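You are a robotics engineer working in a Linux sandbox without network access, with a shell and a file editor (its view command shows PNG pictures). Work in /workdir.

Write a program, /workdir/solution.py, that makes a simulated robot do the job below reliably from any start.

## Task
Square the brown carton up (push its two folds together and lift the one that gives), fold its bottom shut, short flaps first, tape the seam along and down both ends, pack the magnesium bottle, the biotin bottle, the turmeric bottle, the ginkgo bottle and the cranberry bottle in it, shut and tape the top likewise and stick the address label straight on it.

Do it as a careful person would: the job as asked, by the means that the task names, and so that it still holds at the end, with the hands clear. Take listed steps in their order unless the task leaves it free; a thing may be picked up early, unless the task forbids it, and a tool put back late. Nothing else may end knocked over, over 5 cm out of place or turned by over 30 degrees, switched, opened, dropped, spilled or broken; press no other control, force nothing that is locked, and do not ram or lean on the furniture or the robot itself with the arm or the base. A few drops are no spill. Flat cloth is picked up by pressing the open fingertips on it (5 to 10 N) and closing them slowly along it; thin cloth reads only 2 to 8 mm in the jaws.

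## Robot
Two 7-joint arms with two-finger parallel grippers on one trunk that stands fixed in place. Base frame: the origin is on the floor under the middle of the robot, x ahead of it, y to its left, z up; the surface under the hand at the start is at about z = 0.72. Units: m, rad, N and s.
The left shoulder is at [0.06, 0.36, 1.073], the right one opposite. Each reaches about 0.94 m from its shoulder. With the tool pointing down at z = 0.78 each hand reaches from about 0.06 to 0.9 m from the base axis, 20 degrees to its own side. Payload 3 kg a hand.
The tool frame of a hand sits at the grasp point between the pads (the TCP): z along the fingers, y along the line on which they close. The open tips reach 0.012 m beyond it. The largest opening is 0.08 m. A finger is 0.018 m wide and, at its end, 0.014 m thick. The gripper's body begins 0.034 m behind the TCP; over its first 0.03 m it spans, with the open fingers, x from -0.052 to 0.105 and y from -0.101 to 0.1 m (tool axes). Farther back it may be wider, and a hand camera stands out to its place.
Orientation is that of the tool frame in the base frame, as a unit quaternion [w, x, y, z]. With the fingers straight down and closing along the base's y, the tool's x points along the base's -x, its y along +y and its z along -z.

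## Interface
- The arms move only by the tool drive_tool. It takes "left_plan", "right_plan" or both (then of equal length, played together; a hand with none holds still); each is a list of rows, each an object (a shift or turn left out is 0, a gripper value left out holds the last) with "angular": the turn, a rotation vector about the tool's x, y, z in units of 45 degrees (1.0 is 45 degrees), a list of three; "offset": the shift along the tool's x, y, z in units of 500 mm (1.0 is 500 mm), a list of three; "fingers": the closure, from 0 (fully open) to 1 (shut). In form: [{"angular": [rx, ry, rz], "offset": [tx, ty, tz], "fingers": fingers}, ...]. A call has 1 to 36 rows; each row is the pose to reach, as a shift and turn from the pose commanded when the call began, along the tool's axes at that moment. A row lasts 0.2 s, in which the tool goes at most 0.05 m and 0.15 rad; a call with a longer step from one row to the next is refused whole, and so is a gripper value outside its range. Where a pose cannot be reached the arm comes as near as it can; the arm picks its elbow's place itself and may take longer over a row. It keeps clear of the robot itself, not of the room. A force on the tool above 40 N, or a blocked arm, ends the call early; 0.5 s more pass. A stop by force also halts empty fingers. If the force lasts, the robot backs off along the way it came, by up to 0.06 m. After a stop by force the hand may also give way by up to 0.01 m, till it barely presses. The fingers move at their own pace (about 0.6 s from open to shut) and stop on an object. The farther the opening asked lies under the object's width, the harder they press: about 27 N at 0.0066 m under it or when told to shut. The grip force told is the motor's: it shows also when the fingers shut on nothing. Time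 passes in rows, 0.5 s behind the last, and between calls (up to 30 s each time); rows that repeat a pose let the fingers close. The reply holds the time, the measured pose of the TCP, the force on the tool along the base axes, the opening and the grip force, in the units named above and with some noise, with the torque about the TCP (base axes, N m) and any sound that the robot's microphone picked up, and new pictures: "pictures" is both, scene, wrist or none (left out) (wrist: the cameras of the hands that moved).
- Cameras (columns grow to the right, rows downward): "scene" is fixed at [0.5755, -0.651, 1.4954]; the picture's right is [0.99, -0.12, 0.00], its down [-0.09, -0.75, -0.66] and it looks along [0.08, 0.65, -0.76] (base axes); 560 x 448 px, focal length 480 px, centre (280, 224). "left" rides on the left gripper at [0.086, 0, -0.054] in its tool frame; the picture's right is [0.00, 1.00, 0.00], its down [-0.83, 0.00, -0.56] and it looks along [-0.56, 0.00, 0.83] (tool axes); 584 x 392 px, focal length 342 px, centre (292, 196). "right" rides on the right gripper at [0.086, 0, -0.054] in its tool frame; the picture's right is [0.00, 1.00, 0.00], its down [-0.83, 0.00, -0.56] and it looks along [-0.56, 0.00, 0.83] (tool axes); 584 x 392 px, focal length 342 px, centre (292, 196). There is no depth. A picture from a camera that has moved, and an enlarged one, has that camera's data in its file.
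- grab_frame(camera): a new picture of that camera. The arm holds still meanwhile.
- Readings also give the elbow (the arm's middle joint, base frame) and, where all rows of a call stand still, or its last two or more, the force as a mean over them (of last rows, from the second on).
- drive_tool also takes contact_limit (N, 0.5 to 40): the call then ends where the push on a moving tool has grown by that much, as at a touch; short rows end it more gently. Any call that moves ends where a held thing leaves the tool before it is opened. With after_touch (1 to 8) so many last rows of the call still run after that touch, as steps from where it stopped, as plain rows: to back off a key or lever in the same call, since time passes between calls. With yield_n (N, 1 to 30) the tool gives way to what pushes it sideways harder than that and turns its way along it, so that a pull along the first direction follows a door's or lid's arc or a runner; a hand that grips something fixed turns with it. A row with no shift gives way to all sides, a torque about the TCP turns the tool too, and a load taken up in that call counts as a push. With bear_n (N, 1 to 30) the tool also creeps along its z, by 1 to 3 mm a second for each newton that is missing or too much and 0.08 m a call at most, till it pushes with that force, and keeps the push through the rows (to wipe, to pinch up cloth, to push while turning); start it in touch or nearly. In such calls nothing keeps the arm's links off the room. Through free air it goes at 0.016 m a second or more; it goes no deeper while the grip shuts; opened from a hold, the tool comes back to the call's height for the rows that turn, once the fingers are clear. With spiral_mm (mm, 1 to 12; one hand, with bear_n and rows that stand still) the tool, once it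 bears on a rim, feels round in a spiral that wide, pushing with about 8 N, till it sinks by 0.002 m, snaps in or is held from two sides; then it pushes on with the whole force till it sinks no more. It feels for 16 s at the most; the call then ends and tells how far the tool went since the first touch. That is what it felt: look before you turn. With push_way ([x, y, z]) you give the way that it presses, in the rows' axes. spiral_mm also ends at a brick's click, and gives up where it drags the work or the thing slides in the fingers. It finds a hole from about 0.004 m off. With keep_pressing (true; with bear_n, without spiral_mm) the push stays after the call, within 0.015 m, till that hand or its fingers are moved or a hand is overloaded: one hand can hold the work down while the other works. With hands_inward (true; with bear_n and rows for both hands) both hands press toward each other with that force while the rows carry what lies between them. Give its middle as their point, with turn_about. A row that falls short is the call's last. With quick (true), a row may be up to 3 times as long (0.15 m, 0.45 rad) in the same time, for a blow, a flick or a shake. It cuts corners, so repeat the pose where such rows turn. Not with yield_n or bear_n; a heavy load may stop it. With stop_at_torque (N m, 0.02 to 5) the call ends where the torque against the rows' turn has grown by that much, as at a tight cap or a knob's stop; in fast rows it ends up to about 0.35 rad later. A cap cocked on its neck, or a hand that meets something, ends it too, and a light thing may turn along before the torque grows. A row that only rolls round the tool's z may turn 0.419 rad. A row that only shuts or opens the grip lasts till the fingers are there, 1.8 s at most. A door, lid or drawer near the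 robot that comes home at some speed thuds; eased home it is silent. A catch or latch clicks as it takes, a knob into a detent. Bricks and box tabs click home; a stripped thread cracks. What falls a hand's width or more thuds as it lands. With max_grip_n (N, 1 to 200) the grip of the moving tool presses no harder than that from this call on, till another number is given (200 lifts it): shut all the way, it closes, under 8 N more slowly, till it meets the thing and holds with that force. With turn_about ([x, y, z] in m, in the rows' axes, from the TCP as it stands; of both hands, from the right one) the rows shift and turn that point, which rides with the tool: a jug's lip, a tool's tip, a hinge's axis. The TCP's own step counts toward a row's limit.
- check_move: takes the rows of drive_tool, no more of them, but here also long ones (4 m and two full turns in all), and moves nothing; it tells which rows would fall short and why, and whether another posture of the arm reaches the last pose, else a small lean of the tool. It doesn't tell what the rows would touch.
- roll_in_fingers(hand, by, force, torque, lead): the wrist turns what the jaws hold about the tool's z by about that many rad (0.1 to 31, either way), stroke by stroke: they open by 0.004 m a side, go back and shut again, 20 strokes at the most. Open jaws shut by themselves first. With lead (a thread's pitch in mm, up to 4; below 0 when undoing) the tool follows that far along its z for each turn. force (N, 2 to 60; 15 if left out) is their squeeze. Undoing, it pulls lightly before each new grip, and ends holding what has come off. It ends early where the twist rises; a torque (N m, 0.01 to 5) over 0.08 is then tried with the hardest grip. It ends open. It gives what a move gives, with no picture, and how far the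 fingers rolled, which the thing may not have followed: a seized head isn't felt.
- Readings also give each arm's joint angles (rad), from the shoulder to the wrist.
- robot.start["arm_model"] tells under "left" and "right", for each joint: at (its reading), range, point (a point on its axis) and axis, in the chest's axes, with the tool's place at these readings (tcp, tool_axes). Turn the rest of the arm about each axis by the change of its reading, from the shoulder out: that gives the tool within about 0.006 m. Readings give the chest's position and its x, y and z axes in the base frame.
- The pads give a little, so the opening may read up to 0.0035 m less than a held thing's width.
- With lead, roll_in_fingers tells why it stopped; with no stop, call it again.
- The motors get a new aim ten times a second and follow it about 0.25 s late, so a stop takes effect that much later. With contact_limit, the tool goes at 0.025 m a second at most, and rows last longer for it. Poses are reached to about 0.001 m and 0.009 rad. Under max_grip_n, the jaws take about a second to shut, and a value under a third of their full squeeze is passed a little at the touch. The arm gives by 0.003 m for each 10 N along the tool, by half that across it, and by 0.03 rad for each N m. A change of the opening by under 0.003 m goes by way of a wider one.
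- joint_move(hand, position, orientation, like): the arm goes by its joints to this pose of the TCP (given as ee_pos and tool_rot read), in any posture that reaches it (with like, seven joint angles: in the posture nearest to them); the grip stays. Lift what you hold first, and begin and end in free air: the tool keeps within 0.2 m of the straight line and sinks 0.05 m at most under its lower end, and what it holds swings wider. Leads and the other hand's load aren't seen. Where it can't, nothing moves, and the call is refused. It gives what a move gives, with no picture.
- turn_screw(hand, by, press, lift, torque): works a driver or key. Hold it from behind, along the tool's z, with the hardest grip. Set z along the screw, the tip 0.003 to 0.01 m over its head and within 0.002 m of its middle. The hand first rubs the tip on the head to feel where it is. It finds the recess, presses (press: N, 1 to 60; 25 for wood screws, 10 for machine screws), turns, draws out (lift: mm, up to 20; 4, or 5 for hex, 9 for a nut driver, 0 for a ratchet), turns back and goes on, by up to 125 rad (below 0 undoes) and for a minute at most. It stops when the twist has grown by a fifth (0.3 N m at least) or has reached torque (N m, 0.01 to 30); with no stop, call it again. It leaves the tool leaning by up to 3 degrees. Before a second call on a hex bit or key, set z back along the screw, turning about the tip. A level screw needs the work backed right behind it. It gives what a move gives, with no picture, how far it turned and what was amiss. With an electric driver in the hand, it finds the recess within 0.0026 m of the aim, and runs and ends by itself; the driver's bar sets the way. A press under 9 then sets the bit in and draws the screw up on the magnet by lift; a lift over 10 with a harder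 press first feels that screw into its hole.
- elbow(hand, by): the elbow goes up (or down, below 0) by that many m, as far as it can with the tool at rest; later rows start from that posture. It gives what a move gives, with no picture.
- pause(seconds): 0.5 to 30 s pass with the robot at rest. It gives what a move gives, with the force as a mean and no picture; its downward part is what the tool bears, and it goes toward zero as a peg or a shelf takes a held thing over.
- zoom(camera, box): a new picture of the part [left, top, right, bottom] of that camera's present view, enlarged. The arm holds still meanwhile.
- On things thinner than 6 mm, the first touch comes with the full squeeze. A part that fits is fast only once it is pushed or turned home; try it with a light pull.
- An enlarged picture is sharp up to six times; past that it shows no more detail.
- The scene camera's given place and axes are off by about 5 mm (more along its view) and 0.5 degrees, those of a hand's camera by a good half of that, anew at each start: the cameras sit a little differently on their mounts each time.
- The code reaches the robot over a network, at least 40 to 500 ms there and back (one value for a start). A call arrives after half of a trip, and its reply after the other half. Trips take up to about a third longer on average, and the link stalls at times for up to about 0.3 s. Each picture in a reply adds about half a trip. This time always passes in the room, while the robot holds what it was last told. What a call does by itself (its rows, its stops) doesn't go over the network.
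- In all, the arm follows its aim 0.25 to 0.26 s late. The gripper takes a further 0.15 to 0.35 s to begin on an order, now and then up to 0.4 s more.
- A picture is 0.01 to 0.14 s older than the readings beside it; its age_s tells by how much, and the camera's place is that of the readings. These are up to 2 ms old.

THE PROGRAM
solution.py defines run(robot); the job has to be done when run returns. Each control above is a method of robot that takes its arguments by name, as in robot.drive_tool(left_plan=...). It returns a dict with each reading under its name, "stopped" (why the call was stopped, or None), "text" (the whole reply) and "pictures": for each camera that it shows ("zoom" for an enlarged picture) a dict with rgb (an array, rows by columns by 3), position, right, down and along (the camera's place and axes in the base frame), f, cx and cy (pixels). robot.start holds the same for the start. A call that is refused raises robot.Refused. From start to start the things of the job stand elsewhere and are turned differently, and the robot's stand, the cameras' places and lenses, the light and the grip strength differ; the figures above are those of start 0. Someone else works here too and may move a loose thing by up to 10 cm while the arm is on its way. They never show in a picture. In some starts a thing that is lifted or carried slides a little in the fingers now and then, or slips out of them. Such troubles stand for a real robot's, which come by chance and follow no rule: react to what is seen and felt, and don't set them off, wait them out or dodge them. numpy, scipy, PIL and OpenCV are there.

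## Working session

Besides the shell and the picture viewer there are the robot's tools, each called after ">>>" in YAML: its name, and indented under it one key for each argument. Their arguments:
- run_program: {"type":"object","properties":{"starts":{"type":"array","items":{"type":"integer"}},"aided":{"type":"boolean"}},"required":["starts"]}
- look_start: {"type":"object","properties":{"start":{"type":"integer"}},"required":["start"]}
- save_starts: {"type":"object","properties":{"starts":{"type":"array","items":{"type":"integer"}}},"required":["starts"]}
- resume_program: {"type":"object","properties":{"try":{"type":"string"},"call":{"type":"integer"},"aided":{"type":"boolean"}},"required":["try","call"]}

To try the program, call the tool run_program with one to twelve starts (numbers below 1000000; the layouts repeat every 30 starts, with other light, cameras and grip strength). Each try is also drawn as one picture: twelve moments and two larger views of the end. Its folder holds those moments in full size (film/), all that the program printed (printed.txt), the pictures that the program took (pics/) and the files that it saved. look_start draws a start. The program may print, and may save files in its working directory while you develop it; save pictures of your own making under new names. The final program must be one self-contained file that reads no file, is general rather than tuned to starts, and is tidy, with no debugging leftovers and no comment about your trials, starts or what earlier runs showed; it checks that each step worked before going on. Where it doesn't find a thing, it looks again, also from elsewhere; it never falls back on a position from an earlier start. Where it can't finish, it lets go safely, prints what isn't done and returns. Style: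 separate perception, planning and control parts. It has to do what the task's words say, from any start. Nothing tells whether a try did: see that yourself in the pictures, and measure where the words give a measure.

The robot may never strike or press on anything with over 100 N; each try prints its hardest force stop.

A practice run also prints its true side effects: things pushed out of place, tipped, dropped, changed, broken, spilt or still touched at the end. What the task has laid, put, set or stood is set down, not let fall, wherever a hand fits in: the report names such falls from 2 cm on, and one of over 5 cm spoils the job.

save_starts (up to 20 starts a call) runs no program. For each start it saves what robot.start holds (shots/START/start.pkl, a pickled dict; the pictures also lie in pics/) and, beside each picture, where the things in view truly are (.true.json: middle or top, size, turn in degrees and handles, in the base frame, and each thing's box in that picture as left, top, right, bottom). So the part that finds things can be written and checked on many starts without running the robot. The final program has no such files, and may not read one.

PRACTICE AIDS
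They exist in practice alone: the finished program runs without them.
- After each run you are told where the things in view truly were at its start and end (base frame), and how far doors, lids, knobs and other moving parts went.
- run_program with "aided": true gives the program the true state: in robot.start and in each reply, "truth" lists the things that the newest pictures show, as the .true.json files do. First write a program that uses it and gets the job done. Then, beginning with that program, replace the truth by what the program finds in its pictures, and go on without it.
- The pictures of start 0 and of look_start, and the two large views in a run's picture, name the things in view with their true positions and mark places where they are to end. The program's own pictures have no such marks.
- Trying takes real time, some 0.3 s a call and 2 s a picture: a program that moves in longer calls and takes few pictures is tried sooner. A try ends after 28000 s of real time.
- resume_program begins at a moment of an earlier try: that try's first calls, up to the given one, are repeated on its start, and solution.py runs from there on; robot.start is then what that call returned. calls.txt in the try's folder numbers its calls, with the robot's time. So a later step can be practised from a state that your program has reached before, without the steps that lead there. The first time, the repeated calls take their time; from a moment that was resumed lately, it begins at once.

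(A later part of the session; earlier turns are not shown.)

>>> run_program:
  starts: [121,123,131,132,150,151,152,153,154,155,156,157]

```text
start 121: the program ran to its end; ended at 411 s after 210 calls; force stops 0; side effects: none; picture: runs/083_start121/film.png
truly, at the start (base frame, m): brown carton middle [0.7, -0.036, 0.722], turned -96.0 degrees; magnesium bottle middle [0.602, 0.129, 0.764], turned -65.0 degrees; brown carton inside top [0.651, -0.031, 0.798], turned -96.0 degrees; biotin bottle middle [0.653, 0.239, 0.758], turned -87.0 degrees; turmeric bottle middle [0.703, 0.132, 0.763], turned -60.0 degrees; ginkgo bottle middle [0.759, 0.24, 0.761], turned -113.0 degrees; cranberry bottle middle [0.821, 0.166, 0.762], turned -101.0 degrees; address label middle [0.936, 0.211, 0.795], turned -115.0 degrees; brown carton back bottom flap middle [0.591, -0.176, 0.731], turned to 0.0 degrees (shut 90.0, open 0.0); brown carton right bottom flap middle [0.592, -0.206, 0.724], turned to -0.0 degrees (shut 90.0, open 0.0); brown carton back wall middle [0.685, -0.185, 0.731], turned to 178.0 degrees (shut 90.0, open 0.0); brown carton right wall middle [0.682, -0.216, 0.724], turned to 2.0 degrees (shut 90.0, open 0.0); brown carton front bottom flap middle [0.607, -0.026, 0.722], turned to 0.0 degrees (shut 90.0, open 0.0); brown carton left bottom flap middle [0.614, 0.003, 0.728], turned to 0.0 degrees (shut 90.0, open 0.0); display hook middle [0.721, 0.363, 0.755], turned -90.0 degrees; stand post middle [0.815, 0.375, 0.809], turned -90.0 degrees
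truly, at the end (base frame, m): brown carton middle [0.644, -0.046, 0.851], turned 180.0 degrees; magnesium bottle middle [0.602, 0.129, 0.764], turned -65.0 degrees; brown carton inside top [0.644, -0.123, 0.901], turned 180.0 degrees; biotin bottle middle [0.653, 0.239, 0.758], turned -87.0 degrees; turmeric bottle middle [0.703, 0.132, 0.763], turned -60.0 degrees; ginkgo bottle middle [0.759, 0.24, 0.761], turned -113.0 degrees; cranberry bottle middle [0.821, 0.166, 0.762], turned -101.0 degrees; address label middle [0.936, 0.211, 0.795], turned -115.0 degrees; brown carton front bottom flap middle [0.644, -0.076, 0.93], turned to 52.4 degrees (shut 90.0, open 0.0); brown carton right bottom flap middle [0.572, -0.124, 0.904], turned to 88.5 degrees (shut 90.0, open 0.0); brown carton left bottom flap middle [0.71, -0.122, 0.904], turned to 88.5 degrees (shut 90.0, open 0.0); brown carton back bottom flap middle [0.638, -0.17, 0.931], turned to 52.2 degrees (shut 90.0, open 0.0); brown carton right wall middle [0.534, -0.123, 0.851], turned to 88.0 degrees (shut 90.0, open 0.0); brown carton front top flap middle [0.644, -0.047, 0.758], turned to 1.4 degrees (shut 90.0, open 0.0); brown carton back wall middle [0.638, -0.2, 0.851], turned to 92.0 degrees (shut 90.0, open 0.0); brown carton right top flap middle [0.534, -0.122, 0.762], turned to -0.0 degrees (shut 90.0, open 0.0)
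truly, parts that move: brown carton back bottom flap turns from 90 (shut) to 0 (open) degrees: 0 at the start, -1.4 to 90.1 on the way, 52.2 at the end; brown carton right bottom flap turns from 90 (shut) to 0 (open) degrees: -0 at the start, -0 to 92.2 on the way, 88.5 at the end; brown carton back wall turns from 90 (shut) to 0 (open) degrees: 178 at the start, 45 to 178 on the way, 92 at the end; brown carton right wall turns from 90 (shut) to 0 (open) degrees: 2 at the start, 2 to 135 on the way, 88 at the end; brown carton front bottom flap turns from 90 (shut) to 0 (open) degrees: 0 at the start, -1.5 to 90.1 on the way, 52.4 at the end; brown carton left bottom flap turns from 90 (shut) to 0 (open) degrees: 0 at the start, 0 to 91.1 on the way, 88.5 at the end; brown carton left wall turns from 90 (shut) to 0 (open) degrees: 2 at the start, 2 to 88 on the way, 88 at the end; brown carton back top flap turns from 90 (shut) to 0 (open) degrees: 0 at the start, -2 to 2.2 on the way, 0.1 at the end
Trying again: stopped in row 29 (right hand): the held thing left the tool; the commanded pose is now the measured one
Giving up: the tape gun is nowhere to be seen
Not done: shutting and taping the bottom; packing the magnesium bottle; packing the biotin bottle; packing the turmeric bottle; packing the ginkgo bottle; packing the cranberry bottle; shutting and taping the top; sticking the label on

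start 123: the program ran to its end; ended at 969 s after 532 calls; force stops 0; side effects: none; picture: runs/083_start123/film.png
truly, at the start (base frame, m): brown carton middle [0.701, -0.097, 0.722], turned -100.0 degrees; magnesium bottle middle [0.617, 0.143, 0.764], turned -88.0 degrees; brown carton inside top [0.652, -0.088, 0.798], turned -100.0 degrees; biotin bottle middle [0.625, 0.22, 0.758], turned -115.0 degrees; turmeric bottle middle [0.733, 0.113, 0.763], turned -68.0 degrees; ginkgo bottle middle [0.73, 0.216, 0.761], turned -88.0 degrees; cranberry bottle middle [0.838, 0.04, 0.762], turned -92.0 degrees; address label middle [0.936, 0.243, 0.795], turned -58.0 degrees; brown carton back bottom flap middle [0.584, -0.229, 0.731], turned to 0.0 degrees (shut 90.0, open 0.0); brown carton right bottom flap middle [0.583, -0.259, 0.724], turned to -0.0 degrees (shut 90.0, open 0.0); brown carton back wall middle [0.677, -0.244, 0.731], turned to 178.0 degrees (shut 90.0, open 0.0); brown carton right wall middle [0.672, -0.274, 0.724], turned to 2.0 degrees (shut 90.0, open 0.0); brown carton back top flap middle [0.769, -0.26, 0.731], turned to 0.0 degrees (shut 90.0, open 0.0); brown carton right top flap middle [0.76, -0.289, 0.724], turned to -0.0 degrees (shut 90.0, open 0.0); brown carton front bottom flap middle [0.609, -0.081, 0.722], turned to 0.0 degrees (shut 90.0, open 0.0); brown carton left bottom flap middle [0.618, -0.052, 0.728], turned to 0.0 degrees (shut 90.0, open 0.0)
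truly, at the end (base frame, m): brown carton middle [0.622, -0.032, 0.777], turned 2.0 degrees; address label middle [0.621, -0.135, 0.835], turned -89.0 degrees; brown carton left top flap middle [0.559, -0.109, 0.829], turned to 89.9 degrees (shut 90.0, open 0.0); brown carton front top flap middle [0.623, -0.07, 0.833], turned to 90.2 degrees (shut 90.0, open 0.0); brown carton back top flap middle [0.632, -0.147, 0.833], turned to 90.2 degrees (shut 90.0, open 0.0); brown carton left wall middle [0.521, -0.111, 0.777], turned to 87.5 degrees (shut 90.0, open 0.0); brown carton back wall middle [0.633, -0.185, 0.777], turned to 92.5 degrees (shut 90.0, open 0.0); brown carton right top flap middle [0.696, -0.108, 0.829], turned to 89.9 degrees (shut 90.0, open 0.0); brown carton front bottom flap middle [0.623, -0.07, 0.722], turned to 90.0 degrees (shut 90.0, open 0.0); brown carton right wall middle [0.734, -0.106, 0.777], turned to 87.5 degrees (shut 90.0, open 0.0)
truly, parts that move: brown carton back bottom flap turns from 90 (shut) to 0 (open) degrees: 0 at the start, -1.3 to 90.3 on the way, 90 at the end; brown carton right bottom flap turns from 90 (shut) to 0 (open) degrees: -0 at the start, -0 to 92.2 on the way, 89.7 at the end; brown carton back wall turns from 90 (shut) to 0 (open) degrees: 178 at the start, 45 to 178 on the way, 92.5 at the end; brown carton right wall turns from 90 (shut) to 0 (open) degrees: 2 at the start, 2 to 135 on the way, 87.5 at the end; brown carton back top flap turns from 90 (shut) to 0 (open) degrees: 0 at the start, -158 to 90.7 on the way, 90.2 at the end; brown carton right top flap turns from 90 (shut) to 0 (open) degrees: -0 at the start, -0 to 102.6 on the way, 89.9 at the end; brown carton front bottom flap turns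 from 90 (shut) to 0 (open) degrees: 0 at the start, -1.4 to 90.3 on the way, 90 at the end; brown carton left bottom flap turns from 90 (shut) to 0 (open) degrees: 0 at the start, 0 to 90.9 on the way, 89.7 at the end
The carton is packed, taped and labelled.

start 131: the program ran to its end; ended at 986 s after 551 calls; force stops 0; side effects: none; picture: runs/083_start131/film.png
truly, at the start (base frame, m): brown carton middle [0.677, -0.1, 0.722], turned -81.0 degrees; magnesium bottle middle [0.615, 0.064, 0.764], turned -65.0 degrees; brown carton inside top [0.628, -0.108, 0.798], turned -81.0 degrees; biotin bottle middle [0.646, 0.216, 0.758], turned -135.0 degrees; turmeric bottle middle [0.698, 0.089, 0.763], turned -48.0 degrees; ginkgo bottle middle [0.733, 0.191, 0.761], turned -85.0 degrees; cranberry bottle middle [0.857, 0.082, 0.762], turned -120.0 degrees; address label middle [0.923, 0.215, 0.795], turned -97.0 degrees; brown carton back bottom flap middle [0.608, -0.263, 0.731], turned to 0.0 degrees (shut 90.0, open 0.0); brown carton right bottom flap middle [0.617, -0.292, 0.724], turned to -0.0 degrees (shut 90.0, open 0.0); brown carton front bottom flap middle [0.584, -0.115, 0.722], turned to 0.0 degrees (shut 90.0, open 0.0); brown carton left bottom flap middle [0.583, -0.085, 0.728], turned to 0.0 degrees (shut 90.0, open 0.0); brown carton back wall middle [0.701, -0.248, 0.731], turned to 178.0 degrees (shut 90.0, open 0.0); brown carton right wall middle [0.706, -0.278, 0.724], turned to 2.0 degrees (shut 90.0, open 0.0); brown carton left wall middle [0.672, -0.07, 0.728], turned to 2.0 degrees (shut 90.0, open 0.0); brown carton back top flap middle [0.793, -0.233, 0.731], turned to 0.0 degrees (shut 90.0, open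 0.0)
truly, at the end (base frame, m): brown carton middle [0.625, -0.051, 0.777], turned 1.0 degrees; address label middle [0.624, -0.158, 0.835], turned -89.0 degrees; brown carton left top flap middle [0.561, -0.128, 0.829], turned to 89.9 degrees (shut 90.0, open 0.0); brown carton front top flap middle [0.626, -0.089, 0.833], turned to 90.2 degrees (shut 90.0, open 0.0); brown carton back top flap middle [0.634, -0.166, 0.833], turned to 90.2 degrees (shut 90.0, open 0.0); brown carton left wall middle [0.523, -0.13, 0.777], turned to 87.7 degrees (shut 90.0, open 0.0); brown carton back wall middle [0.634, -0.204, 0.777], turned to 92.3 degrees (shut 90.0, open 0.0); brown carton right top flap middle [0.698, -0.128, 0.829], turned to 89.9 degrees (shut 90.0, open 0.0)
truly, parts that move: brown carton back bottom flap turns from 90 (shut) to 0 (open) degrees: 0 at the start, -1.4 to 90.3 on the way, 90 at the end; brown carton right bottom flap turns from 90 (shut) to 0 (open) degrees: -0 at the start, -0 to 92.1 on the way, 89.7 at the end; brown carton front bottom flap turns from 90 (shut) to 0 (open) degrees: 0 at the start, -1.5 to 90.3 on the way, 90 at the end; brown carton left bottom flap turns from 90 (shut) to 0 (open) degrees: 0 at the start, 0 to 90.7 on the way, 89.7 at the end; brown carton back wall turns from 90 (shut) to 0 (open) degrees: 178 at the start, 45 to 178 on the way, 92.3 at the end; brown carton right wall turns from 90 (shut) to 0 (open) degrees: 2 at the start, 2 to 135 on the way, 87.7 at the end; brown carton left wall turns from 90 (shut) to 0 (open) degrees: 2 at the start, 2 to 87.7 on the way, 87.7 at the end; brown carton back top flap turns from 90 (shut) to 0 (open) degrees: 0 at the start, -158.7 to 90.6 on the way, 90.2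 at the end
The carton is packed, taped and labelled.

start 132: the program ran to its end; ended at 1001 s after 555 calls; force stops 0; side effects: none; picture: runs/083_start132/film.png
truly, at the start (base frame, m): brown carton middle [0.698, -0.077, 0.722], turned -80.0 degrees; magnesium bottle middle [0.602, 0.113, 0.764], turned -71.0 degrees; brown carton inside top [0.649, -0.086, 0.798], turned -80.0 degrees; biotin bottle middle [0.634, 0.194, 0.758], turned -108.0 degrees; turmeric bottle middle [0.697, 0.091, 0.763], turned -67.0 degrees; ginkgo bottle middle [0.734, 0.205, 0.761], turned -122.0 degrees; cranberry bottle middle [0.856, 0.098, 0.762], turned -89.0 degrees; address label middle [0.932, 0.233, 0.795], turned -90.0 degrees; brown carton back bottom flap middle [0.632, -0.241, 0.731], turned to 0.0 degrees (shut 90.0, open 0.0); display hook middle [0.721, 0.363, 0.755], turned -90.0 degrees; brown carton right bottom flap middle [0.641, -0.27, 0.724], turned to -0.0 degrees (shut 90.0, open 0.0); display hook middle [0.721, 0.415, 0.755], turned -90.0 degrees; stand post middle [0.815, 0.375, 0.809], turned -90.0 degrees; brown carton front bottom flap middle [0.606, -0.093, 0.722], turned to 0.0 degrees (shut 90.0, open 0.0); display hook middle [0.721, 0.467, 0.755], turned -90.0 degrees; brown carton left bottom flap middle [0.604, -0.063, 0.728], turned to 0.0 degrees (shut 90.0, open 0.0)
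truly, at the end (base frame, m): brown carton middle [0.625, -0.037, 0.777], turned 1.0 degrees; address label middle [0.62, -0.141, 0.835], turned -90.0 degrees; brown carton left top flap middle [0.559, -0.114, 0.829], turned to 89.9 degrees (shut 90.0, open 0.0); brown carton back top flap middle [0.63, -0.153, 0.833], turned to 90.2 degrees (shut 90.0, open 0.0); brown carton front top flap middle [0.626, -0.075, 0.833], turned to 90.2 degrees (shut 90.0, open 0.0); brown carton left wall middle [0.521, -0.115, 0.777], turned to 88.5 degrees (shut 90.0, open 0.0); brown carton back wall middle [0.631, -0.191, 0.777], turned to 91.5 degrees (shut 90.0, open 0.0); brown carton right top flap middle [0.697, -0.114, 0.829], turned to 89.9 degrees (shut 90.0, open 0.0); brown carton right wall middle [0.735, -0.113, 0.777], turned to 88.5 degrees (shut 90.0, open 0.0)
truly, parts that move: brown carton back bottom flap turns from 90 (shut) to 0 (open) degrees: 0 at the start, -1.4 to 90.3 on the way, 90 at the end; brown carton right bottom flap turns from 90 (shut) to 0 (open) degrees: -0 at the start, -0 to 92.3 on the way, 89.7 at the end; brown carton front bottom flap turns from 90 (shut) to 0 (open) degrees: 0 at the start, -1.4 to 90.3 on the way, 90 at the end; brown carton left bottom flap turns from 90 (shut) to 0 (open) degrees: 0 at the start, 0 to 91 on the way, 89.7 at the end; brown carton back wall turns from 90 (shut) to 0 (open) degrees: 178 at the start, 45 to 178 on the way, 91.5 at the end; brown carton left wall turns from 90 (shut) to 0 (open) degrees: 2 at the start, 2 to 135 on the way, 88.5 at the end; brown carton right wall turns from 90 (shut) to 0 (open) degrees: 2 at the start, 2 to 135 on the way, 88.5 at the end; brown carton left top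 flap turns from 90 (shut) to 0 (open) degrees: 0 at the start, 0 to 101.1 on the way, 89.9 at the end
The carton is packed, taped and labelled.

start 150: the program ran to its end; ended at 1012 s after 558 calls; force stops 0; side effects: none; picture: runs/083_start150/film.png
truly, at the start (base frame, m): brown carton middle [0.662, -0.082, 0.722], turned -72.0 degrees; magnesium bottle middle [0.618, 0.085, 0.764], turned -71.0 degrees; brown carton inside top [0.615, -0.097, 0.798], turned -72.0 degrees; biotin bottle middle [0.648, 0.242, 0.758], turned -137.0 degrees; turmeric bottle middle [0.72, 0.125, 0.763], turned -72.0 degrees; ginkgo bottle middle [0.73, 0.2, 0.761], turned -108.0 degrees; cranberry bottle middle [0.831, 0.089, 0.762], turned -123.0 degrees; address label middle [0.89, 0.228, 0.795], turned -87.0 degrees; brown carton left bottom flap middle [0.567, -0.081, 0.728], turned to 0.0 degrees (shut 90.0, open 0.0); brown carton front bottom flap middle [0.573, -0.111, 0.722], turned to 0.0 degrees (shut 90.0, open 0.0); brown carton back bottom flap middle [0.619, -0.253, 0.731], turned to 0.0 degrees (shut 90.0, open 0.0); display hook middle [0.721, 0.363, 0.755], turned -90.0 degrees; brown carton right bottom flap middle [0.632, -0.281, 0.724], turned to -0.0 degrees (shut 90.0, open 0.0); brown carton left wall middle [0.653, -0.053, 0.728], turned to 2.0 degrees (shut 90.0, open 0.0); brown carton back wall middle [0.709, -0.224, 0.731], turned to 178.0 degrees (shut 90.0, open 0.0); display hook middle [0.721, 0.415, 0.755], turned -90.0 degrees
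truly, at the end (base frame, m): brown carton middle [0.626, -0.048, 0.777], turned 0.0 degrees; address label middle [0.622, -0.155, 0.835], turned -90.0 degrees; brown carton left top flap middle [0.56, -0.123, 0.829], turned to 89.8 degrees (shut 90.0, open 0.0); brown carton front top flap middle [0.626, -0.086, 0.833], turned to 90.2 degrees (shut 90.0, open 0.0); brown carton back top flap middle [0.632, -0.163, 0.833], turned to 90.2 degrees (shut 90.0, open 0.0); brown carton left wall middle [0.522, -0.125, 0.777], turned to 87.6 degrees (shut 90.0, open 0.0); brown carton back wall middle [0.632, -0.201, 0.777], turned to 92.4 degrees (shut 90.0, open 0.0); brown carton right top flap middle [0.698, -0.126, 0.829], turned to 89.8 degrees (shut 90.0, open 0.0); brown carton right wall middle [0.736, -0.125, 0.777], turned to 87.6 degrees (shut 90.0, open 0.0)
truly, parts that move: brown carton left bottom flap turns from 90 (shut) to 0 (open) degrees: 0 at the start, 0 to 91 on the way, 89.7 at the end; brown carton front bottom flap turns from 90 (shut) to 0 (open) degrees: 0 at the start, -1.5 to 90.3 on the way, 90 at the end; brown carton back bottom flap turns from 90 (shut) to 0 (open) degrees: 0 at the start, -1.4 to 90.3 on the way, 90 at the end; brown carton right bottom flap turns from 90 (shut) to 0 (open) degrees: -0 at the start, -0 to 92.3 on the way, 89.7 at the end; brown carton left wall turns from 90 (shut) to 0 (open) degrees: 2 at the start, 2 to 87.9 on the way, 87.6 at the end; brown carton back wall turns from 90 (shut) to 0 (open) degrees: 178 at the start, 45 to 178 on the way, 92.4 at the end; brown carton right wall turns from 90 (shut) to 0 (open) degrees: 2 at the start, 2 to 135 on the way, 87.6 at the end; brown carton left top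 flap turns from 90 (shut) to 0 (open) degrees: 0 at the start, 0 to 101.1 on the way, 89.8 at the end
The carton is packed, taped and labelled.

start 151: the program ran to its end; ended at 963 s after 534 calls; force stops 0; side effects: none; picture: runs/083_start151/film.png
truly, at the start (base frame, m): brown carton middle [0.7, -0.036, 0.722], turned -96.0 degrees; magnesium bottle middle [0.602, 0.129, 0.764], turned -65.0 degrees; brown carton inside top [0.651, -0.031, 0.798], turned -96.0 degrees; biotin bottle middle [0.653, 0.239, 0.758], turned -87.0 degrees; turmeric bottle middle [0.703, 0.132, 0.763], turned -60.0 degrees; ginkgo bottle middle [0.759, 0.24, 0.761], turned -113.0 degrees; cranberry bottle middle [0.821, 0.166, 0.762], turned -101.0 degrees; address label middle [0.936, 0.211, 0.795], turned -115.0 degrees; brown carton back bottom flap middle [0.591, -0.176, 0.731], turned to 0.0 degrees (shut 90.0, open 0.0); display hook middle [0.721, 0.363, 0.755], turned -90.0 degrees; brown carton back wall middle [0.685, -0.185, 0.731], turned to 178.0 degrees (shut 90.0, open 0.0); brown carton right bottom flap middle [0.592, -0.206, 0.724], turned to -0.0 degrees (shut 90.0, open 0.0); display hook middle [0.721, 0.415, 0.755], turned -90.0 degrees; brown carton right wall middle [0.682, -0.216, 0.724], turned to 2.0 degrees (shut 90.0, open 0.0); brown carton front bottom flap middle [0.607, -0.026, 0.722], turned to 0.0 degrees (shut 90.0, open 0.0); stand post middle [0.815, 0.375, 0.809], turned -90.0 degrees
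truly, at the end (base frame, m): brown carton middle [0.637, -0.059, 0.777], turned -11.0 degrees; magnesium bottle middle [0.625, -0.13, 0.767], turned -72.0 degrees; brown carton inside top [0.622, -0.134, 0.728], turned -11.0 degrees; biotin bottle middle [0.568, -0.151, 0.765], turned 76.0 degrees; turmeric bottle middle [0.737, 0.034, 0.744], turned 21.0 degrees; ginkgo bottle middle [0.581, -0.096, 0.768], turned -123.0 degrees; cranberry bottle middle [0.673, -0.153, 0.769], turned -106.0 degrees; address label middle [0.936, 0.211, 0.795], turned -115.0 degrees; brown carton left top flap middle [0.519, -0.113, 0.867], turned to 0.0 degrees (shut 90.0, open 0.0); brown carton back top flap middle [0.603, -0.247, 0.834], turned to -88.1 degrees (shut 90.0, open 0.0); brown carton front top flap middle [0.645, -0.021, 0.834], turned to -87.9 degrees (shut 90.0, open 0.0); brown carton left wall middle [0.519, -0.113, 0.777], turned to 88.6 degrees (shut 90.0, open 0.0); brown carton back wall middle [0.61, -0.21, 0.777], turned to 91.4 degrees (shut 90.0, open 0.0); brown carton right top flap middle [0.729, -0.155, 0.867], turned to -0.2 degrees (shut 90.0, open 0.0); brown carton left bottom flap middle [0.556, -0.12, 0.725], turned to 89.7 degrees (shut 90.0, open 0.0); brown carton back bottom flap middle [0.618, -0.173, 0.722], turned to 90.0 degrees (shut 90.0, open 0.0)
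truly, parts that move: brown carton back bottom flap turns from 90 (shut) to 0 (open) degrees: 0 at the start, -1.4 to 90.3 on the way, 90 at the end; brown carton back wall turns from 90 (shut) to 0 (open) degrees: 178 at the start, 45 to 178 on the way, 91.4 at the end; brown carton right bottom flap turns from 90 (shut) to 0 (open) degrees: -0 at the start, -0 to 92.2 on the way, 89.7 at the end; brown carton right wall turns from 90 (shut) to 0 (open) degrees: 2 at the start, 2 to 135 on the way, 88.6 at the end; brown carton front bottom flap turns from 90 (shut) to 0 (open) degrees: 0 at the start, -1.5 to 90.3 on the way, 90 at the end; brown carton left bottom flap turns from 90 (shut) to 0 (open) degrees: 0 at the start, 0 to 91.7 on the way, 89.7 at the end; brown carton left wall turns from 90 (shut) to 0 (open) degrees: 2 at the start, 2 to 89 on the way, 88.6 at the end; brown carton right top flap turns from 90 (shut) to 0 (open) degrees: -0 at the start, -0.2 to -0 on the way, -0.2 at the end
Trying again: stopped in row 7 (left hand): the held thing left the tool; the commanded pose is now the measured one
Trying again: stopped in row 9 (left hand): the held thing left the tool; the commanded pose is now the measured one
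Trying again: the left hand does not reach its goal
Trying again: the left hand does not reach its goal
Trying again: the left hand does not reach its goal
Trying again: the left hand does not reach its goal
Giving up: the step 'pack' does not succeed
Not done: packing the turmeric bottle; shutting and taping the top; sticking the label on

start 152: the program ran to its end; ended at 1028 s after 538 calls; force stops 0; side effects: none; picture: runs/083_start152/film.png
truly, at the start (base frame, m): brown carton middle [0.678, -0.104, 0.722], turned -78.0 degrees; magnesium bottle middle [0.615, 0.063, 0.764], turned -92.0 degrees; brown carton inside top [0.63, -0.114, 0.798], turned -78.0 degrees; biotin bottle middle [0.603, 0.211, 0.758], turned -71.0 degrees; turmeric bottle middle [0.709, 0.122, 0.763], turned -57.0 degrees; ginkgo bottle middle [0.621, 0.134, 0.761], turned -86.0 degrees; cranberry bottle middle [0.788, 0.145, 0.762], turned -99.0 degrees; address label middle [0.926, 0.218, 0.795], turned -77.0 degrees; brown carton front bottom flap middle [0.587, -0.123, 0.722], turned to 0.0 degrees (shut 90.0, open 0.0); brown carton left bottom flap middle [0.584, -0.093, 0.728], turned to 0.0 degrees (shut 90.0, open 0.0); brown carton back bottom flap middle [0.617, -0.269, 0.731], turned to 0.0 degrees (shut 90.0, open 0.0); brown carton left wall middle [0.672, -0.074, 0.728], turned to 2.0 degrees (shut 90.0, open 0.0); brown carton back wall middle [0.709, -0.25, 0.731], turned to 178.0 degrees (shut 90.0, open 0.0); brown carton left top flap middle [0.76, -0.056, 0.728], turned to 0.0 degrees (shut 90.0, open 0.0); brown carton front top flap middle [0.77, -0.084, 0.722], turned to 0.0 degrees (shut 90.0, open 0.0); brown carton back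 top flap middle [0.801, -0.231, 0.731], turned to 0.0 degrees (shut 90.0, open 0.0)
truly, at the end (base frame, m): brown carton middle [0.623, -0.048, 0.777], turned 2.0 degrees; address label middle [0.624, -0.155, 0.835], turned -88.0 degrees; brown carton left top flap middle [0.56, -0.125, 0.829], turned to 89.8 degrees (shut 90.0, open 0.0); brown carton front top flap middle [0.625, -0.086, 0.833], turned to 90.1 degrees (shut 90.0, open 0.0); brown carton back top flap middle [0.633, -0.163, 0.833], turned to 90.1 degrees (shut 90.0, open 0.0); brown carton left wall middle [0.522, -0.128, 0.777], turned to 87.6 degrees (shut 90.0, open 0.0); brown carton back wall middle [0.634, -0.201, 0.777], turned to 92.4 degrees (shut 90.0, open 0.0); brown carton right top flap middle [0.697, -0.124, 0.829], turned to 89.8 degrees (shut 90.0, open 0.0); brown carton right wall middle [0.735, -0.121, 0.777], turned to 87.6 degrees (shut 90.0, open 0.0)
truly, parts that move: brown carton front bottom flap turns from 90 (shut) to 0 (open) degrees: 0 at the start, -1.5 to 90.3 on the way, 90 at the end; brown carton left bottom flap turns from 90 (shut) to 0 (open) degrees: 0 at the start, 0 to 91.7 on the way, 89.7 at the end; brown carton back bottom flap turns from 90 (shut) to 0 (open) degrees: 0 at the start, -1.4 to 90.3 on the way, 90 at the end; brown carton left wall turns from 90 (shut) to 0 (open) degrees: 2 at the start, 2 to 87.7 on the way, 87.6 at the end; brown carton back wall turns from 90 (shut) to 0 (open) degrees: 178 at the start, 45 to 178 on the way, 92.4 at the end; brown carton left top flap turns from 90 (shut) to 0 (open) degrees: 0 at the start, 0 to 101.1 on the way, 89.8 at the end; brown carton front top flap turns from 90 (shut) to 0 (open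) degrees: 0 at the start, -159.3 to 90.3 on the way, 90.1 at the end; brown carton back top flap turns from 90 (shut) to 0 (open) degrees: 0 at the start, -160 to 90.7 on the way, 90.1 at the end
The carton is packed, taped and labelled.

start 153: the program ran to its end; ended at 1002 s after 550 calls; force stops 0; side effects: none; picture: runs/083_start153/film.png
truly, at the start (base frame, m): brown carton middle [0.701, -0.097, 0.722], turned -100.0 degrees; magnesium bottle middle [0.617, 0.143, 0.764], turned -88.0 degrees; brown carton inside top [0.652, -0.088, 0.798], turned -100.0 degrees; biotin bottle middle [0.625, 0.22, 0.758], turned -115.0 degrees; turmeric bottle middle [0.733, 0.113, 0.763], turned -68.0 degrees; ginkgo bottle middle [0.73, 0.216, 0.761], turned -88.0 degrees; cranberry bottle middle [0.838, 0.04, 0.762], turned -92.0 degrees; address label middle [0.936, 0.243, 0.795], turned -58.0 degrees; display hook middle [0.721, 0.363, 0.755], turned -90.0 degrees; brown carton back bottom flap middle [0.584, -0.229, 0.731], turned to 0.0 degrees (shut 90.0, open 0.0); stand post middle [0.815, 0.375, 0.809], turned -90.0 degrees; display hook middle [0.721, 0.415, 0.755], turned -90.0 degrees; brown carton right bottom flap middle [0.583, -0.259, 0.724], turned to -0.0 degrees (shut 90.0, open 0.0); brown carton front bottom flap middle [0.609, -0.081, 0.722], turned to 0.0 degrees (shut 90.0, open 0.0); brown carton left bottom flap middle [0.618, -0.052, 0.728], turned to 0.0 degrees (shut 90.0, open 0.0); brown carton back wall middle [0.677, -0.244, 0.731], turned to 178.0 degrees (shut 90.0, open 0.0)
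truly, at the end (base frame, m): brown carton middle [0.631, -0.04, 0.777], turned 1.0 degrees; address label middle [0.632, -0.147, 0.835], turned -89.0 degrees; brown carton left top flap middle [0.566, -0.117, 0.829], turned to 89.9 degrees (shut 90.0, open 0.0); brown carton front top flap middle [0.632, -0.079, 0.833], turned to 90.2 degrees (shut 90.0, open 0.0); brown carton back top flap middle [0.639, -0.156, 0.833], turned to 90.2 degrees (shut 90.0, open 0.0); brown carton left wall middle [0.528, -0.119, 0.777], turned to 87.7 degrees (shut 90.0, open 0.0); brown carton back wall middle [0.639, -0.194, 0.777], turned to 92.3 degrees (shut 90.0, open 0.0); brown carton right top flap middle [0.704, -0.117, 0.829], turned to 89.9 degrees (shut 90.0, open 0.0); brown carton right wall middle [0.742, -0.116, 0.777], turned to 87.7 degrees (shut 90.0, open 0.0)
truly, parts that move: brown carton back bottom flap turns from 90 (shut) to 0 (open) degrees: 0 at the start, -1.4 to 90.3 on the way, 90 at the end; brown carton right bottom flap turns from 90 (shut) to 0 (open) degrees: -0 at the start, -0 to 91.3 on the way, 89.7 at the end; brown carton front bottom flap turns from 90 (shut) to 0 (open) degrees: 0 at the start, -1.5 to 90.3 on the way, 90 at the end; brown carton left bottom flap turns from 90 (shut) to 0 (open) degrees: 0 at the start, 0 to 91.4 on the way, 89.7 at the end; brown carton back wall turns from 90 (shut) to 0 (open) degrees: 178 at the start, 45 to 178 on the way, 92.3 at the end; brown carton right wall turns from 90 (shut) to 0 (open) degrees: 2 at the start, 2 to 135 on the way, 87.7 at the end; brown carton left wall turns from 90 (shut) to 0 (open) degrees: 2 at the start, 2 to 87.9 on the way, 87.7 at the end; brown carton back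 top flap turns from 90 (shut) to 0 (open) degrees: 0 at the start, -160 to 90.7 on the way, 90.2 at the end
The carton is packed, taped and labelled.

start 154: the program ran to its end; ended at 963 s after 565 calls; force stops 0; side effects: none; picture: runs/083_start154/film.png
truly, at the start (base frame, m): brown carton middle [0.692, -0.09, 0.722], turned -70.0 degrees; magnesium bottle middle [0.6, 0.132, 0.764], turned -85.0 degrees; brown carton inside top [0.646, -0.107, 0.798], turned -70.0 degrees; biotin bottle middle [0.628, 0.218, 0.758], turned -108.0 degrees; turmeric bottle middle [0.716, 0.114, 0.763], turned -73.0 degrees; ginkgo bottle middle [0.747, 0.254, 0.761], turned -74.0 degrees; cranberry bottle middle [0.834, 0.028, 0.762], turned -78.0 degrees; address label middle [0.929, 0.211, 0.795], turned -79.0 degrees; display hook middle [0.721, 0.363, 0.755], turned -90.0 degrees; display hook middle [0.721, 0.415, 0.755], turned -90.0 degrees; stand post middle [0.815, 0.375, 0.809], turned -90.0 degrees; display hook middle [0.721, 0.467, 0.755], turned -90.0 degrees; stand post middle [0.815, 0.455, 0.809], turned -90.0 degrees; parts holder middle [0.755, 0.415, 0.742], turned -90.0 degrees; brown carton left bottom flap middle [0.598, -0.092, 0.728], turned to 0.0 degrees (shut 90.0, open 0.0); brown carton front bottom flap middle [0.604, -0.122, 0.722], turned to 0.0 degrees (shut 90.0, open 0.0)
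truly, at the end (base frame, m): brown carton middle [0.62, -0.036, 0.777], turned 1.0 degrees; address label middle [0.619, -0.142, 0.835], turned -89.0 degrees; brown carton left top flap middle [0.556, -0.113, 0.829], turned to 89.9 degrees (shut 90.0, open 0.0); brown carton front top flap middle [0.621, -0.074, 0.833], turned to 90.2 degrees (shut 90.0, open 0.0); brown carton back top flap middle [0.629, -0.151, 0.833], turned to 90.2 degrees (shut 90.0, open 0.0); brown carton left wall middle [0.518, -0.116, 0.777], turned to 87.6 degrees (shut 90.0, open 0.0); brown carton back wall middle [0.63, -0.19, 0.777], turned to 92.4 degrees (shut 90.0, open 0.0); brown carton right top flap middle [0.694, -0.113, 0.829], turned to 89.9 degrees (shut 90.0, open 0.0); brown carton right wall middle [0.732, -0.11, 0.777], turned to 87.6 degrees (shut 90.0, open 0.0)
truly, parts that move: brown carton left bottom flap turns from 90 (shut) to 0 (open) degrees: 0 at the start, 0 to 91.4 on the way, 89.7 at the end; brown carton front bottom flap turns from 90 (shut) to 0 (open) degrees: 0 at the start, -1.5 to 90.3 on the way, 90 at the end; brown carton back bottom flap turns from 90 (shut) to 0 (open) degrees: 0 at the start, -1.5 to 90.3 on the way, 90 at the end; brown carton right bottom flap turns from 90 (shut) to 0 (open) degrees: -0 at the start, -0 to 92.1 on the way, 89.7 at the end; brown carton left wall turns from 90 (shut) to 0 (open) degrees: 2 at the start, 2 to 87.7 on the way, 87.6 at the end; brown carton back wall turns from 90 (shut) to 0 (open) degrees: 178 at the start, 45 to 178 on the way, 92.4 at the end; brown carton right wall turns from 90 (shut) to 0 (open) degrees: 2 at the start, 2 to 135 on the way, 87.6 at the end; brown carton left top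 flap turns from 90 (shut) to 0 (open) degrees: 0 at the start, -0.5 to 101.1 on the way, 89.9 at the end
The carton is packed, taped and labelled.

start 155: the program ran to its end; ended at 1006 s after 589 calls; force stops 2, the hardest at 40 N; side effects: order carton on the floor; order magnesium on the floor; order biotin on the floor; order turmeric on the floor; picture: runs/083_start155/film.png
truly, at the start (base frame, m): brown carton middle [0.708, -0.083, 0.722], turned -91.0 degrees; magnesium bottle middle [0.616, 0.142, 0.764], turned -96.0 degrees; brown carton inside top [0.659, -0.082, 0.798], turned -91.0 degrees; biotin bottle middle [0.671, 0.218, 0.758], turned -86.0 degrees; turmeric bottle middle [0.696, 0.104, 0.763], turned -62.0 degrees; ginkgo bottle middle [0.756, 0.234, 0.761], turned -69.0 degrees; cranberry bottle middle [0.793, 0.077, 0.762], turned -64.0 degrees; address label middle [0.912, 0.233, 0.795], turned -97.0 degrees; brown carton back bottom flap middle [0.612, -0.232, 0.731], turned to 0.0 degrees (shut 90.0, open 0.0); brown carton back wall middle [0.706, -0.233, 0.731], turned to 178.0 degrees (shut 90.0, open 0.0); brown carton front bottom flap middle [0.614, -0.082, 0.722], turned to 0.0 degrees (shut 90.0, open 0.0); brown carton back top flap middle [0.8, -0.235, 0.731], turned to 0.0 degrees (shut 90.0, open 0.0); brown carton left bottom flap middle [0.619, -0.052, 0.728], turned to 0.0 degrees (shut 90.0, open 0.0); red tape gun middle [0.753, -0.411, 0.749], turned 9.0 degrees; brown carton left wall middle [0.709, -0.053, 0.728], turned to 2.0 degrees (shut 90.0, open 0.0); brown carton front top flap middle [0.802, -0.085, 0.722], turned to 0.0 degrees (shut 90.0, open 0.0)
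truly, at the end (base frame, m): brown carton middle [0.301, -0.114, 0.119], turned -147.0 degrees; brown carton inside top [0.378, -0.163, 0.131], turned -147.0 degrees; ginkgo bottle middle [0.64, -0.157, 0.761], turned -46.0 degrees; cranberry bottle middle [0.794, 0.075, 0.762], turned -64.0 degrees; address label middle [0.912, 0.233, 0.795], turned -97.0 degrees
truly, parts that move: brown carton back bottom flap turns from 90 (shut) to 0 (open) degrees: 0 at the start, -1.5 to 90.3 on the way, 90 at the end; brown carton back wall turns from 90 (shut) to 0 (open) degrees: 178 at the start, 45 to 178 on the way, 92.6 at the end; brown carton front bottom flap turns from 90 (shut) to 0 (open) degrees: 0 at the start, -1.5 to 90.3 on the way, 90 at the end; brown carton back top flap turns from 90 (shut) to 0 (open) degrees: 0 at the start, -158.8 to 3.2 on the way, -90.1 at the end; brown carton left bottom flap turns from 90 (shut) to 0 (open) degrees: 0 at the start, 0 to 91.2 on the way, 89.7 at the end; brown carton left wall turns from 90 (shut) to 0 (open) degrees: 2 at the start, 2 to 87.6 on the way, 87.4 at the end; brown carton front top flap turns from 90 (shut) to 0 (open) degrees: 0 at the start, -159.7 to 1.8 on the way, -90.2 at the end; brown carton left top flap turns from 90 (shut) to 0 (open) degrees: 0 at the start, 0 to 55.6 on the way, 27.2 at the end
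Trying again: stopped in row 9 (left hand): the held thing left the tool; the commanded pose is now the measured one
Trying again: stopped in row 7 (left hand): the held thing left the tool; the commanded pose is now the measured one
Trying again: stopped in row 17 (left hand): the force on the tool passed its limit at 40 N (the readings are from after the stop); the commanded pose is now the measured one
Trying again: stopped in row 17 (left hand): the force on the tool passed its limit at 40 N (the readings are from after the stop); the commanded pose is now the measured one
Trying again: the carton cannot be made out
Trying again: the carton cannot be made out
Trying again: the carton cannot be made out
Trying again: the carton cannot be made out
Trying again: the carton cannot be made out
Trying again: the carton cannot be made out
Trying again: the carton cannot be made out
Trying again: the carton cannot be made out
Trying again: the carton cannot be made out
Giving up: the carton cannot be made out
Not done: packing the cranberry bottle; shutting and taping the top; sticking the label on

start 156: the program ran to its end; ended at 931 s after 554 calls; force stops 0; side effects: none; picture: runs/083_start156/film.png
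truly, at the start (base frame, m): brown carton middle [0.685, -0.04, 0.722], turned -89.0 degrees; magnesium bottle middle [0.606, 0.142, 0.764], turned -87.0 degrees; brown carton inside top [0.636, -0.041, 0.798], turned -89.0 degrees; biotin bottle middle [0.669, 0.266, 0.758], turned -89.0 degrees; turmeric bottle middle [0.723, 0.12, 0.763], turned -66.0 degrees; ginkgo bottle middle [0.744, 0.243, 0.761], turned -76.0 degrees; cranberry bottle middle [0.825, 0.176, 0.762], turned -101.0 degrees; address label middle [0.941, 0.172, 0.795], turned -98.0 degrees; brown carton back wall middle [0.689, -0.189, 0.731], turned to 178.0 degrees (shut 90.0, open 0.0); brown carton back bottom flap middle [0.595, -0.192, 0.731], turned to 0.0 degrees (shut 90.0, open 0.0); brown carton right wall middle [0.69, -0.22, 0.724], turned to 2.0 degrees (shut 90.0, open 0.0); brown carton right bottom flap middle [0.6, -0.222, 0.724], turned to -0.0 degrees (shut 90.0, open 0.0); brown carton back top flap middle [0.783, -0.187, 0.731], turned to 0.0 degrees (shut 90.0, open 0.0); red tape gun middle [0.738, -0.39, 0.749], turned 8.0 degrees; brown carton front bottom flap middle [0.592, -0.042, 0.722], turned to 0.0 degrees (shut 90.0, open 0.0); brown carton left wall middle [0.685, -0.01, 0.728], turned to 2.0 degrees (shut 90.0, open 0.0)
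truly, at the end (base frame, m): brown carton middle [0.628, -0.041, 0.777], turned -1.0 degrees; address label middle [0.624, -0.145, 0.835], turned -91.0 degrees; brown carton left top flap middle [0.561, -0.115, 0.829], turned to 89.9 degrees (shut 90.0, open 0.0); brown carton front top flap middle [0.627, -0.079, 0.833], turned to 90.2 degrees (shut 90.0, open 0.0); brown carton back top flap middle [0.632, -0.157, 0.833], turned to 90.2 degrees (shut 90.0, open 0.0); brown carton left wall middle [0.523, -0.116, 0.777], turned to 87.6 degrees (shut 90.0, open 0.0); brown carton back wall middle [0.632, -0.195, 0.777], turned to 92.4 degrees (shut 90.0, open 0.0); brown carton right top flap middle [0.699, -0.12, 0.829], turned to 89.9 degrees (shut 90.0, open 0.0); brown carton right wall middle [0.737, -0.12, 0.777], turned to 87.6 degrees (shut 90.0, open 0.0)
truly, parts that move: brown carton back wall turns from 90 (shut) to 0 (open) degrees: 178 at the start, 45 to 178 on the way, 92.4 at the end; brown carton back bottom flap turns from 90 (shut) to 0 (open) degrees: 0 at the start, -1.5 to 90.3 on the way, 90 at the end; brown carton right wall turns from 90 (shut) to 0 (open) degrees: 2 at the start, 2 to 135 on the way, 87.6 at the end; brown carton right bottom flap turns from 90 (shut) to 0 (open) degrees: -0 at the start, -0 to 91.9 on the way, 89.7 at the end; brown carton back top flap turns from 90 (shut) to 0 (open) degrees: 0 at the start, -164.7 to 90.7 on the way, 90.2 at the end; brown carton front bottom flap turns from 90 (shut) to 0 (open) degrees: 0 at the start, -1.5 to 90.3 on the way, 90 at the end; brown carton left wall turns from 90 (shut) to 0 (open) degrees: 2 at the start, 2 to 135 on the way, 87.6 at the end; brown carton left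 bottom flap turns from 90 (shut) to 0 (open) degrees: 0 at the start, 0 to 92.2 on the way, 89.7 at the end
The carton is packed, taped and labelled.

start 157: the program ran to its end; ended at 1159 s after 614 calls; force stops 0; side effects: none; picture: runs/083_start157/film.png
truly, at the start (base frame, m): brown carton middle [0.744, -0.03, 0.722], turned -93.0 degrees; magnesium bottle middle [0.607, 0.13, 0.764], turned -75.0 degrees; brown carton inside top [0.694, -0.027, 0.798], turned -93.0 degrees; biotin bottle middle [0.685, 0.232, 0.758], turned -102.0 degrees; turmeric bottle middle [0.7, 0.128, 0.763], turned -59.0 degrees; ginkgo bottle middle [0.766, 0.242, 0.761], turned -114.0 degrees; cranberry bottle middle [0.824, 0.147, 0.762], turned -115.0 degrees; address label middle [0.935, 0.201, 0.795], turned -80.0 degrees; brown carton back bottom flap middle [0.643, -0.175, 0.731], turned to 0.0 degrees (shut 90.0, open 0.0); display hook middle [0.721, 0.363, 0.755], turned -90.0 degrees; display hook middle [0.721, 0.415, 0.755], turned -90.0 degrees; brown carton back wall middle [0.737, -0.179, 0.731], turned to 178.0 degrees (shut 90.0, open 0.0); stand post middle [0.815, 0.375, 0.809], turned -90.0 degrees; display hook middle [0.721, 0.467, 0.755], turned -90.0 degrees; parts holder middle [0.755, 0.415, 0.742], turned -90.0 degrees; brown carton front bottom flap middle [0.65, -0.025, 0.722], turned to 0.0 degrees (shut 90.0, open 0.0)
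truly, at the end (base frame, m): brown carton middle [0.625, -0.053, 0.777], turned 1.0 degrees; address label middle [0.624, -0.158, 0.835], turned -89.0 degrees; brown carton left top flap middle [0.56, -0.129, 0.829], turned to 89.8 degrees (shut 90.0, open 0.0); brown carton front top flap middle [0.626, -0.091, 0.833], turned to 90.2 degrees (shut 90.0, open 0.0); brown carton back top flap middle [0.632, -0.168, 0.833], turned to 90.2 degrees (shut 90.0, open 0.0); brown carton left wall middle [0.522, -0.131, 0.777], turned to 87.7 degrees (shut 90.0, open 0.0); brown carton back wall middle [0.633, -0.206, 0.777], turned to 92.3 degrees (shut 90.0, open 0.0); brown carton right top flap middle [0.698, -0.13, 0.829], turned to 89.8 degrees (shut 90.0, open 0.0); brown carton front bottom flap middle [0.626, -0.091, 0.722], turned to 90.0 degrees (shut 90.0, open 0.0); brown carton right wall middle [0.736, -0.128, 0.777], turned to 87.7 degrees (shut 90.0, open 0.0)
truly, parts that move: brown carton back bottom flap turns from 90 (shut) to 0 (open) degrees: 0 at the start, -1.5 to 90.3 on the way, 90 at the end; brown carton back wall turns from 90 (shut) to 0 (open) degrees: 178 at the start, 45 to 178 on the way, 92.3 at the end; brown carton front bottom flap turns from 90 (shut) to 0 (open) degrees: 0 at the start, -1.5 to 90.3 on the way, 90 at the end; brown carton left bottom flap turns from 90 (shut) to 0 (open) degrees: 0 at the start, 0 to 91 on the way, 89.7 at the end; brown carton left wall turns from 90 (shut) to 0 (open) degrees: 2 at the start, 2 to 87.9 on the way, 87.7 at the end; brown carton left top flap turns from 90 (shut) to 0 (open) degrees: 0 at the start, 0 to 101.1 on the way, 89.8 at the end; brown carton front top flap turns from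 90 (shut) to 0 (open) degrees: 0 at the start, -159.5 to 90.3 on the way, 90.2 at the end; brown carton right wall turns from 90 (shut) to 0 (open) degrees: 2 at the start, 2 to 135 on the way, 87.7 at the end
Trying again: stopped in row 9 (left hand): the held thing left the tool; the commanded pose is now the measured one
The carton is packed, taped and labelled.
```

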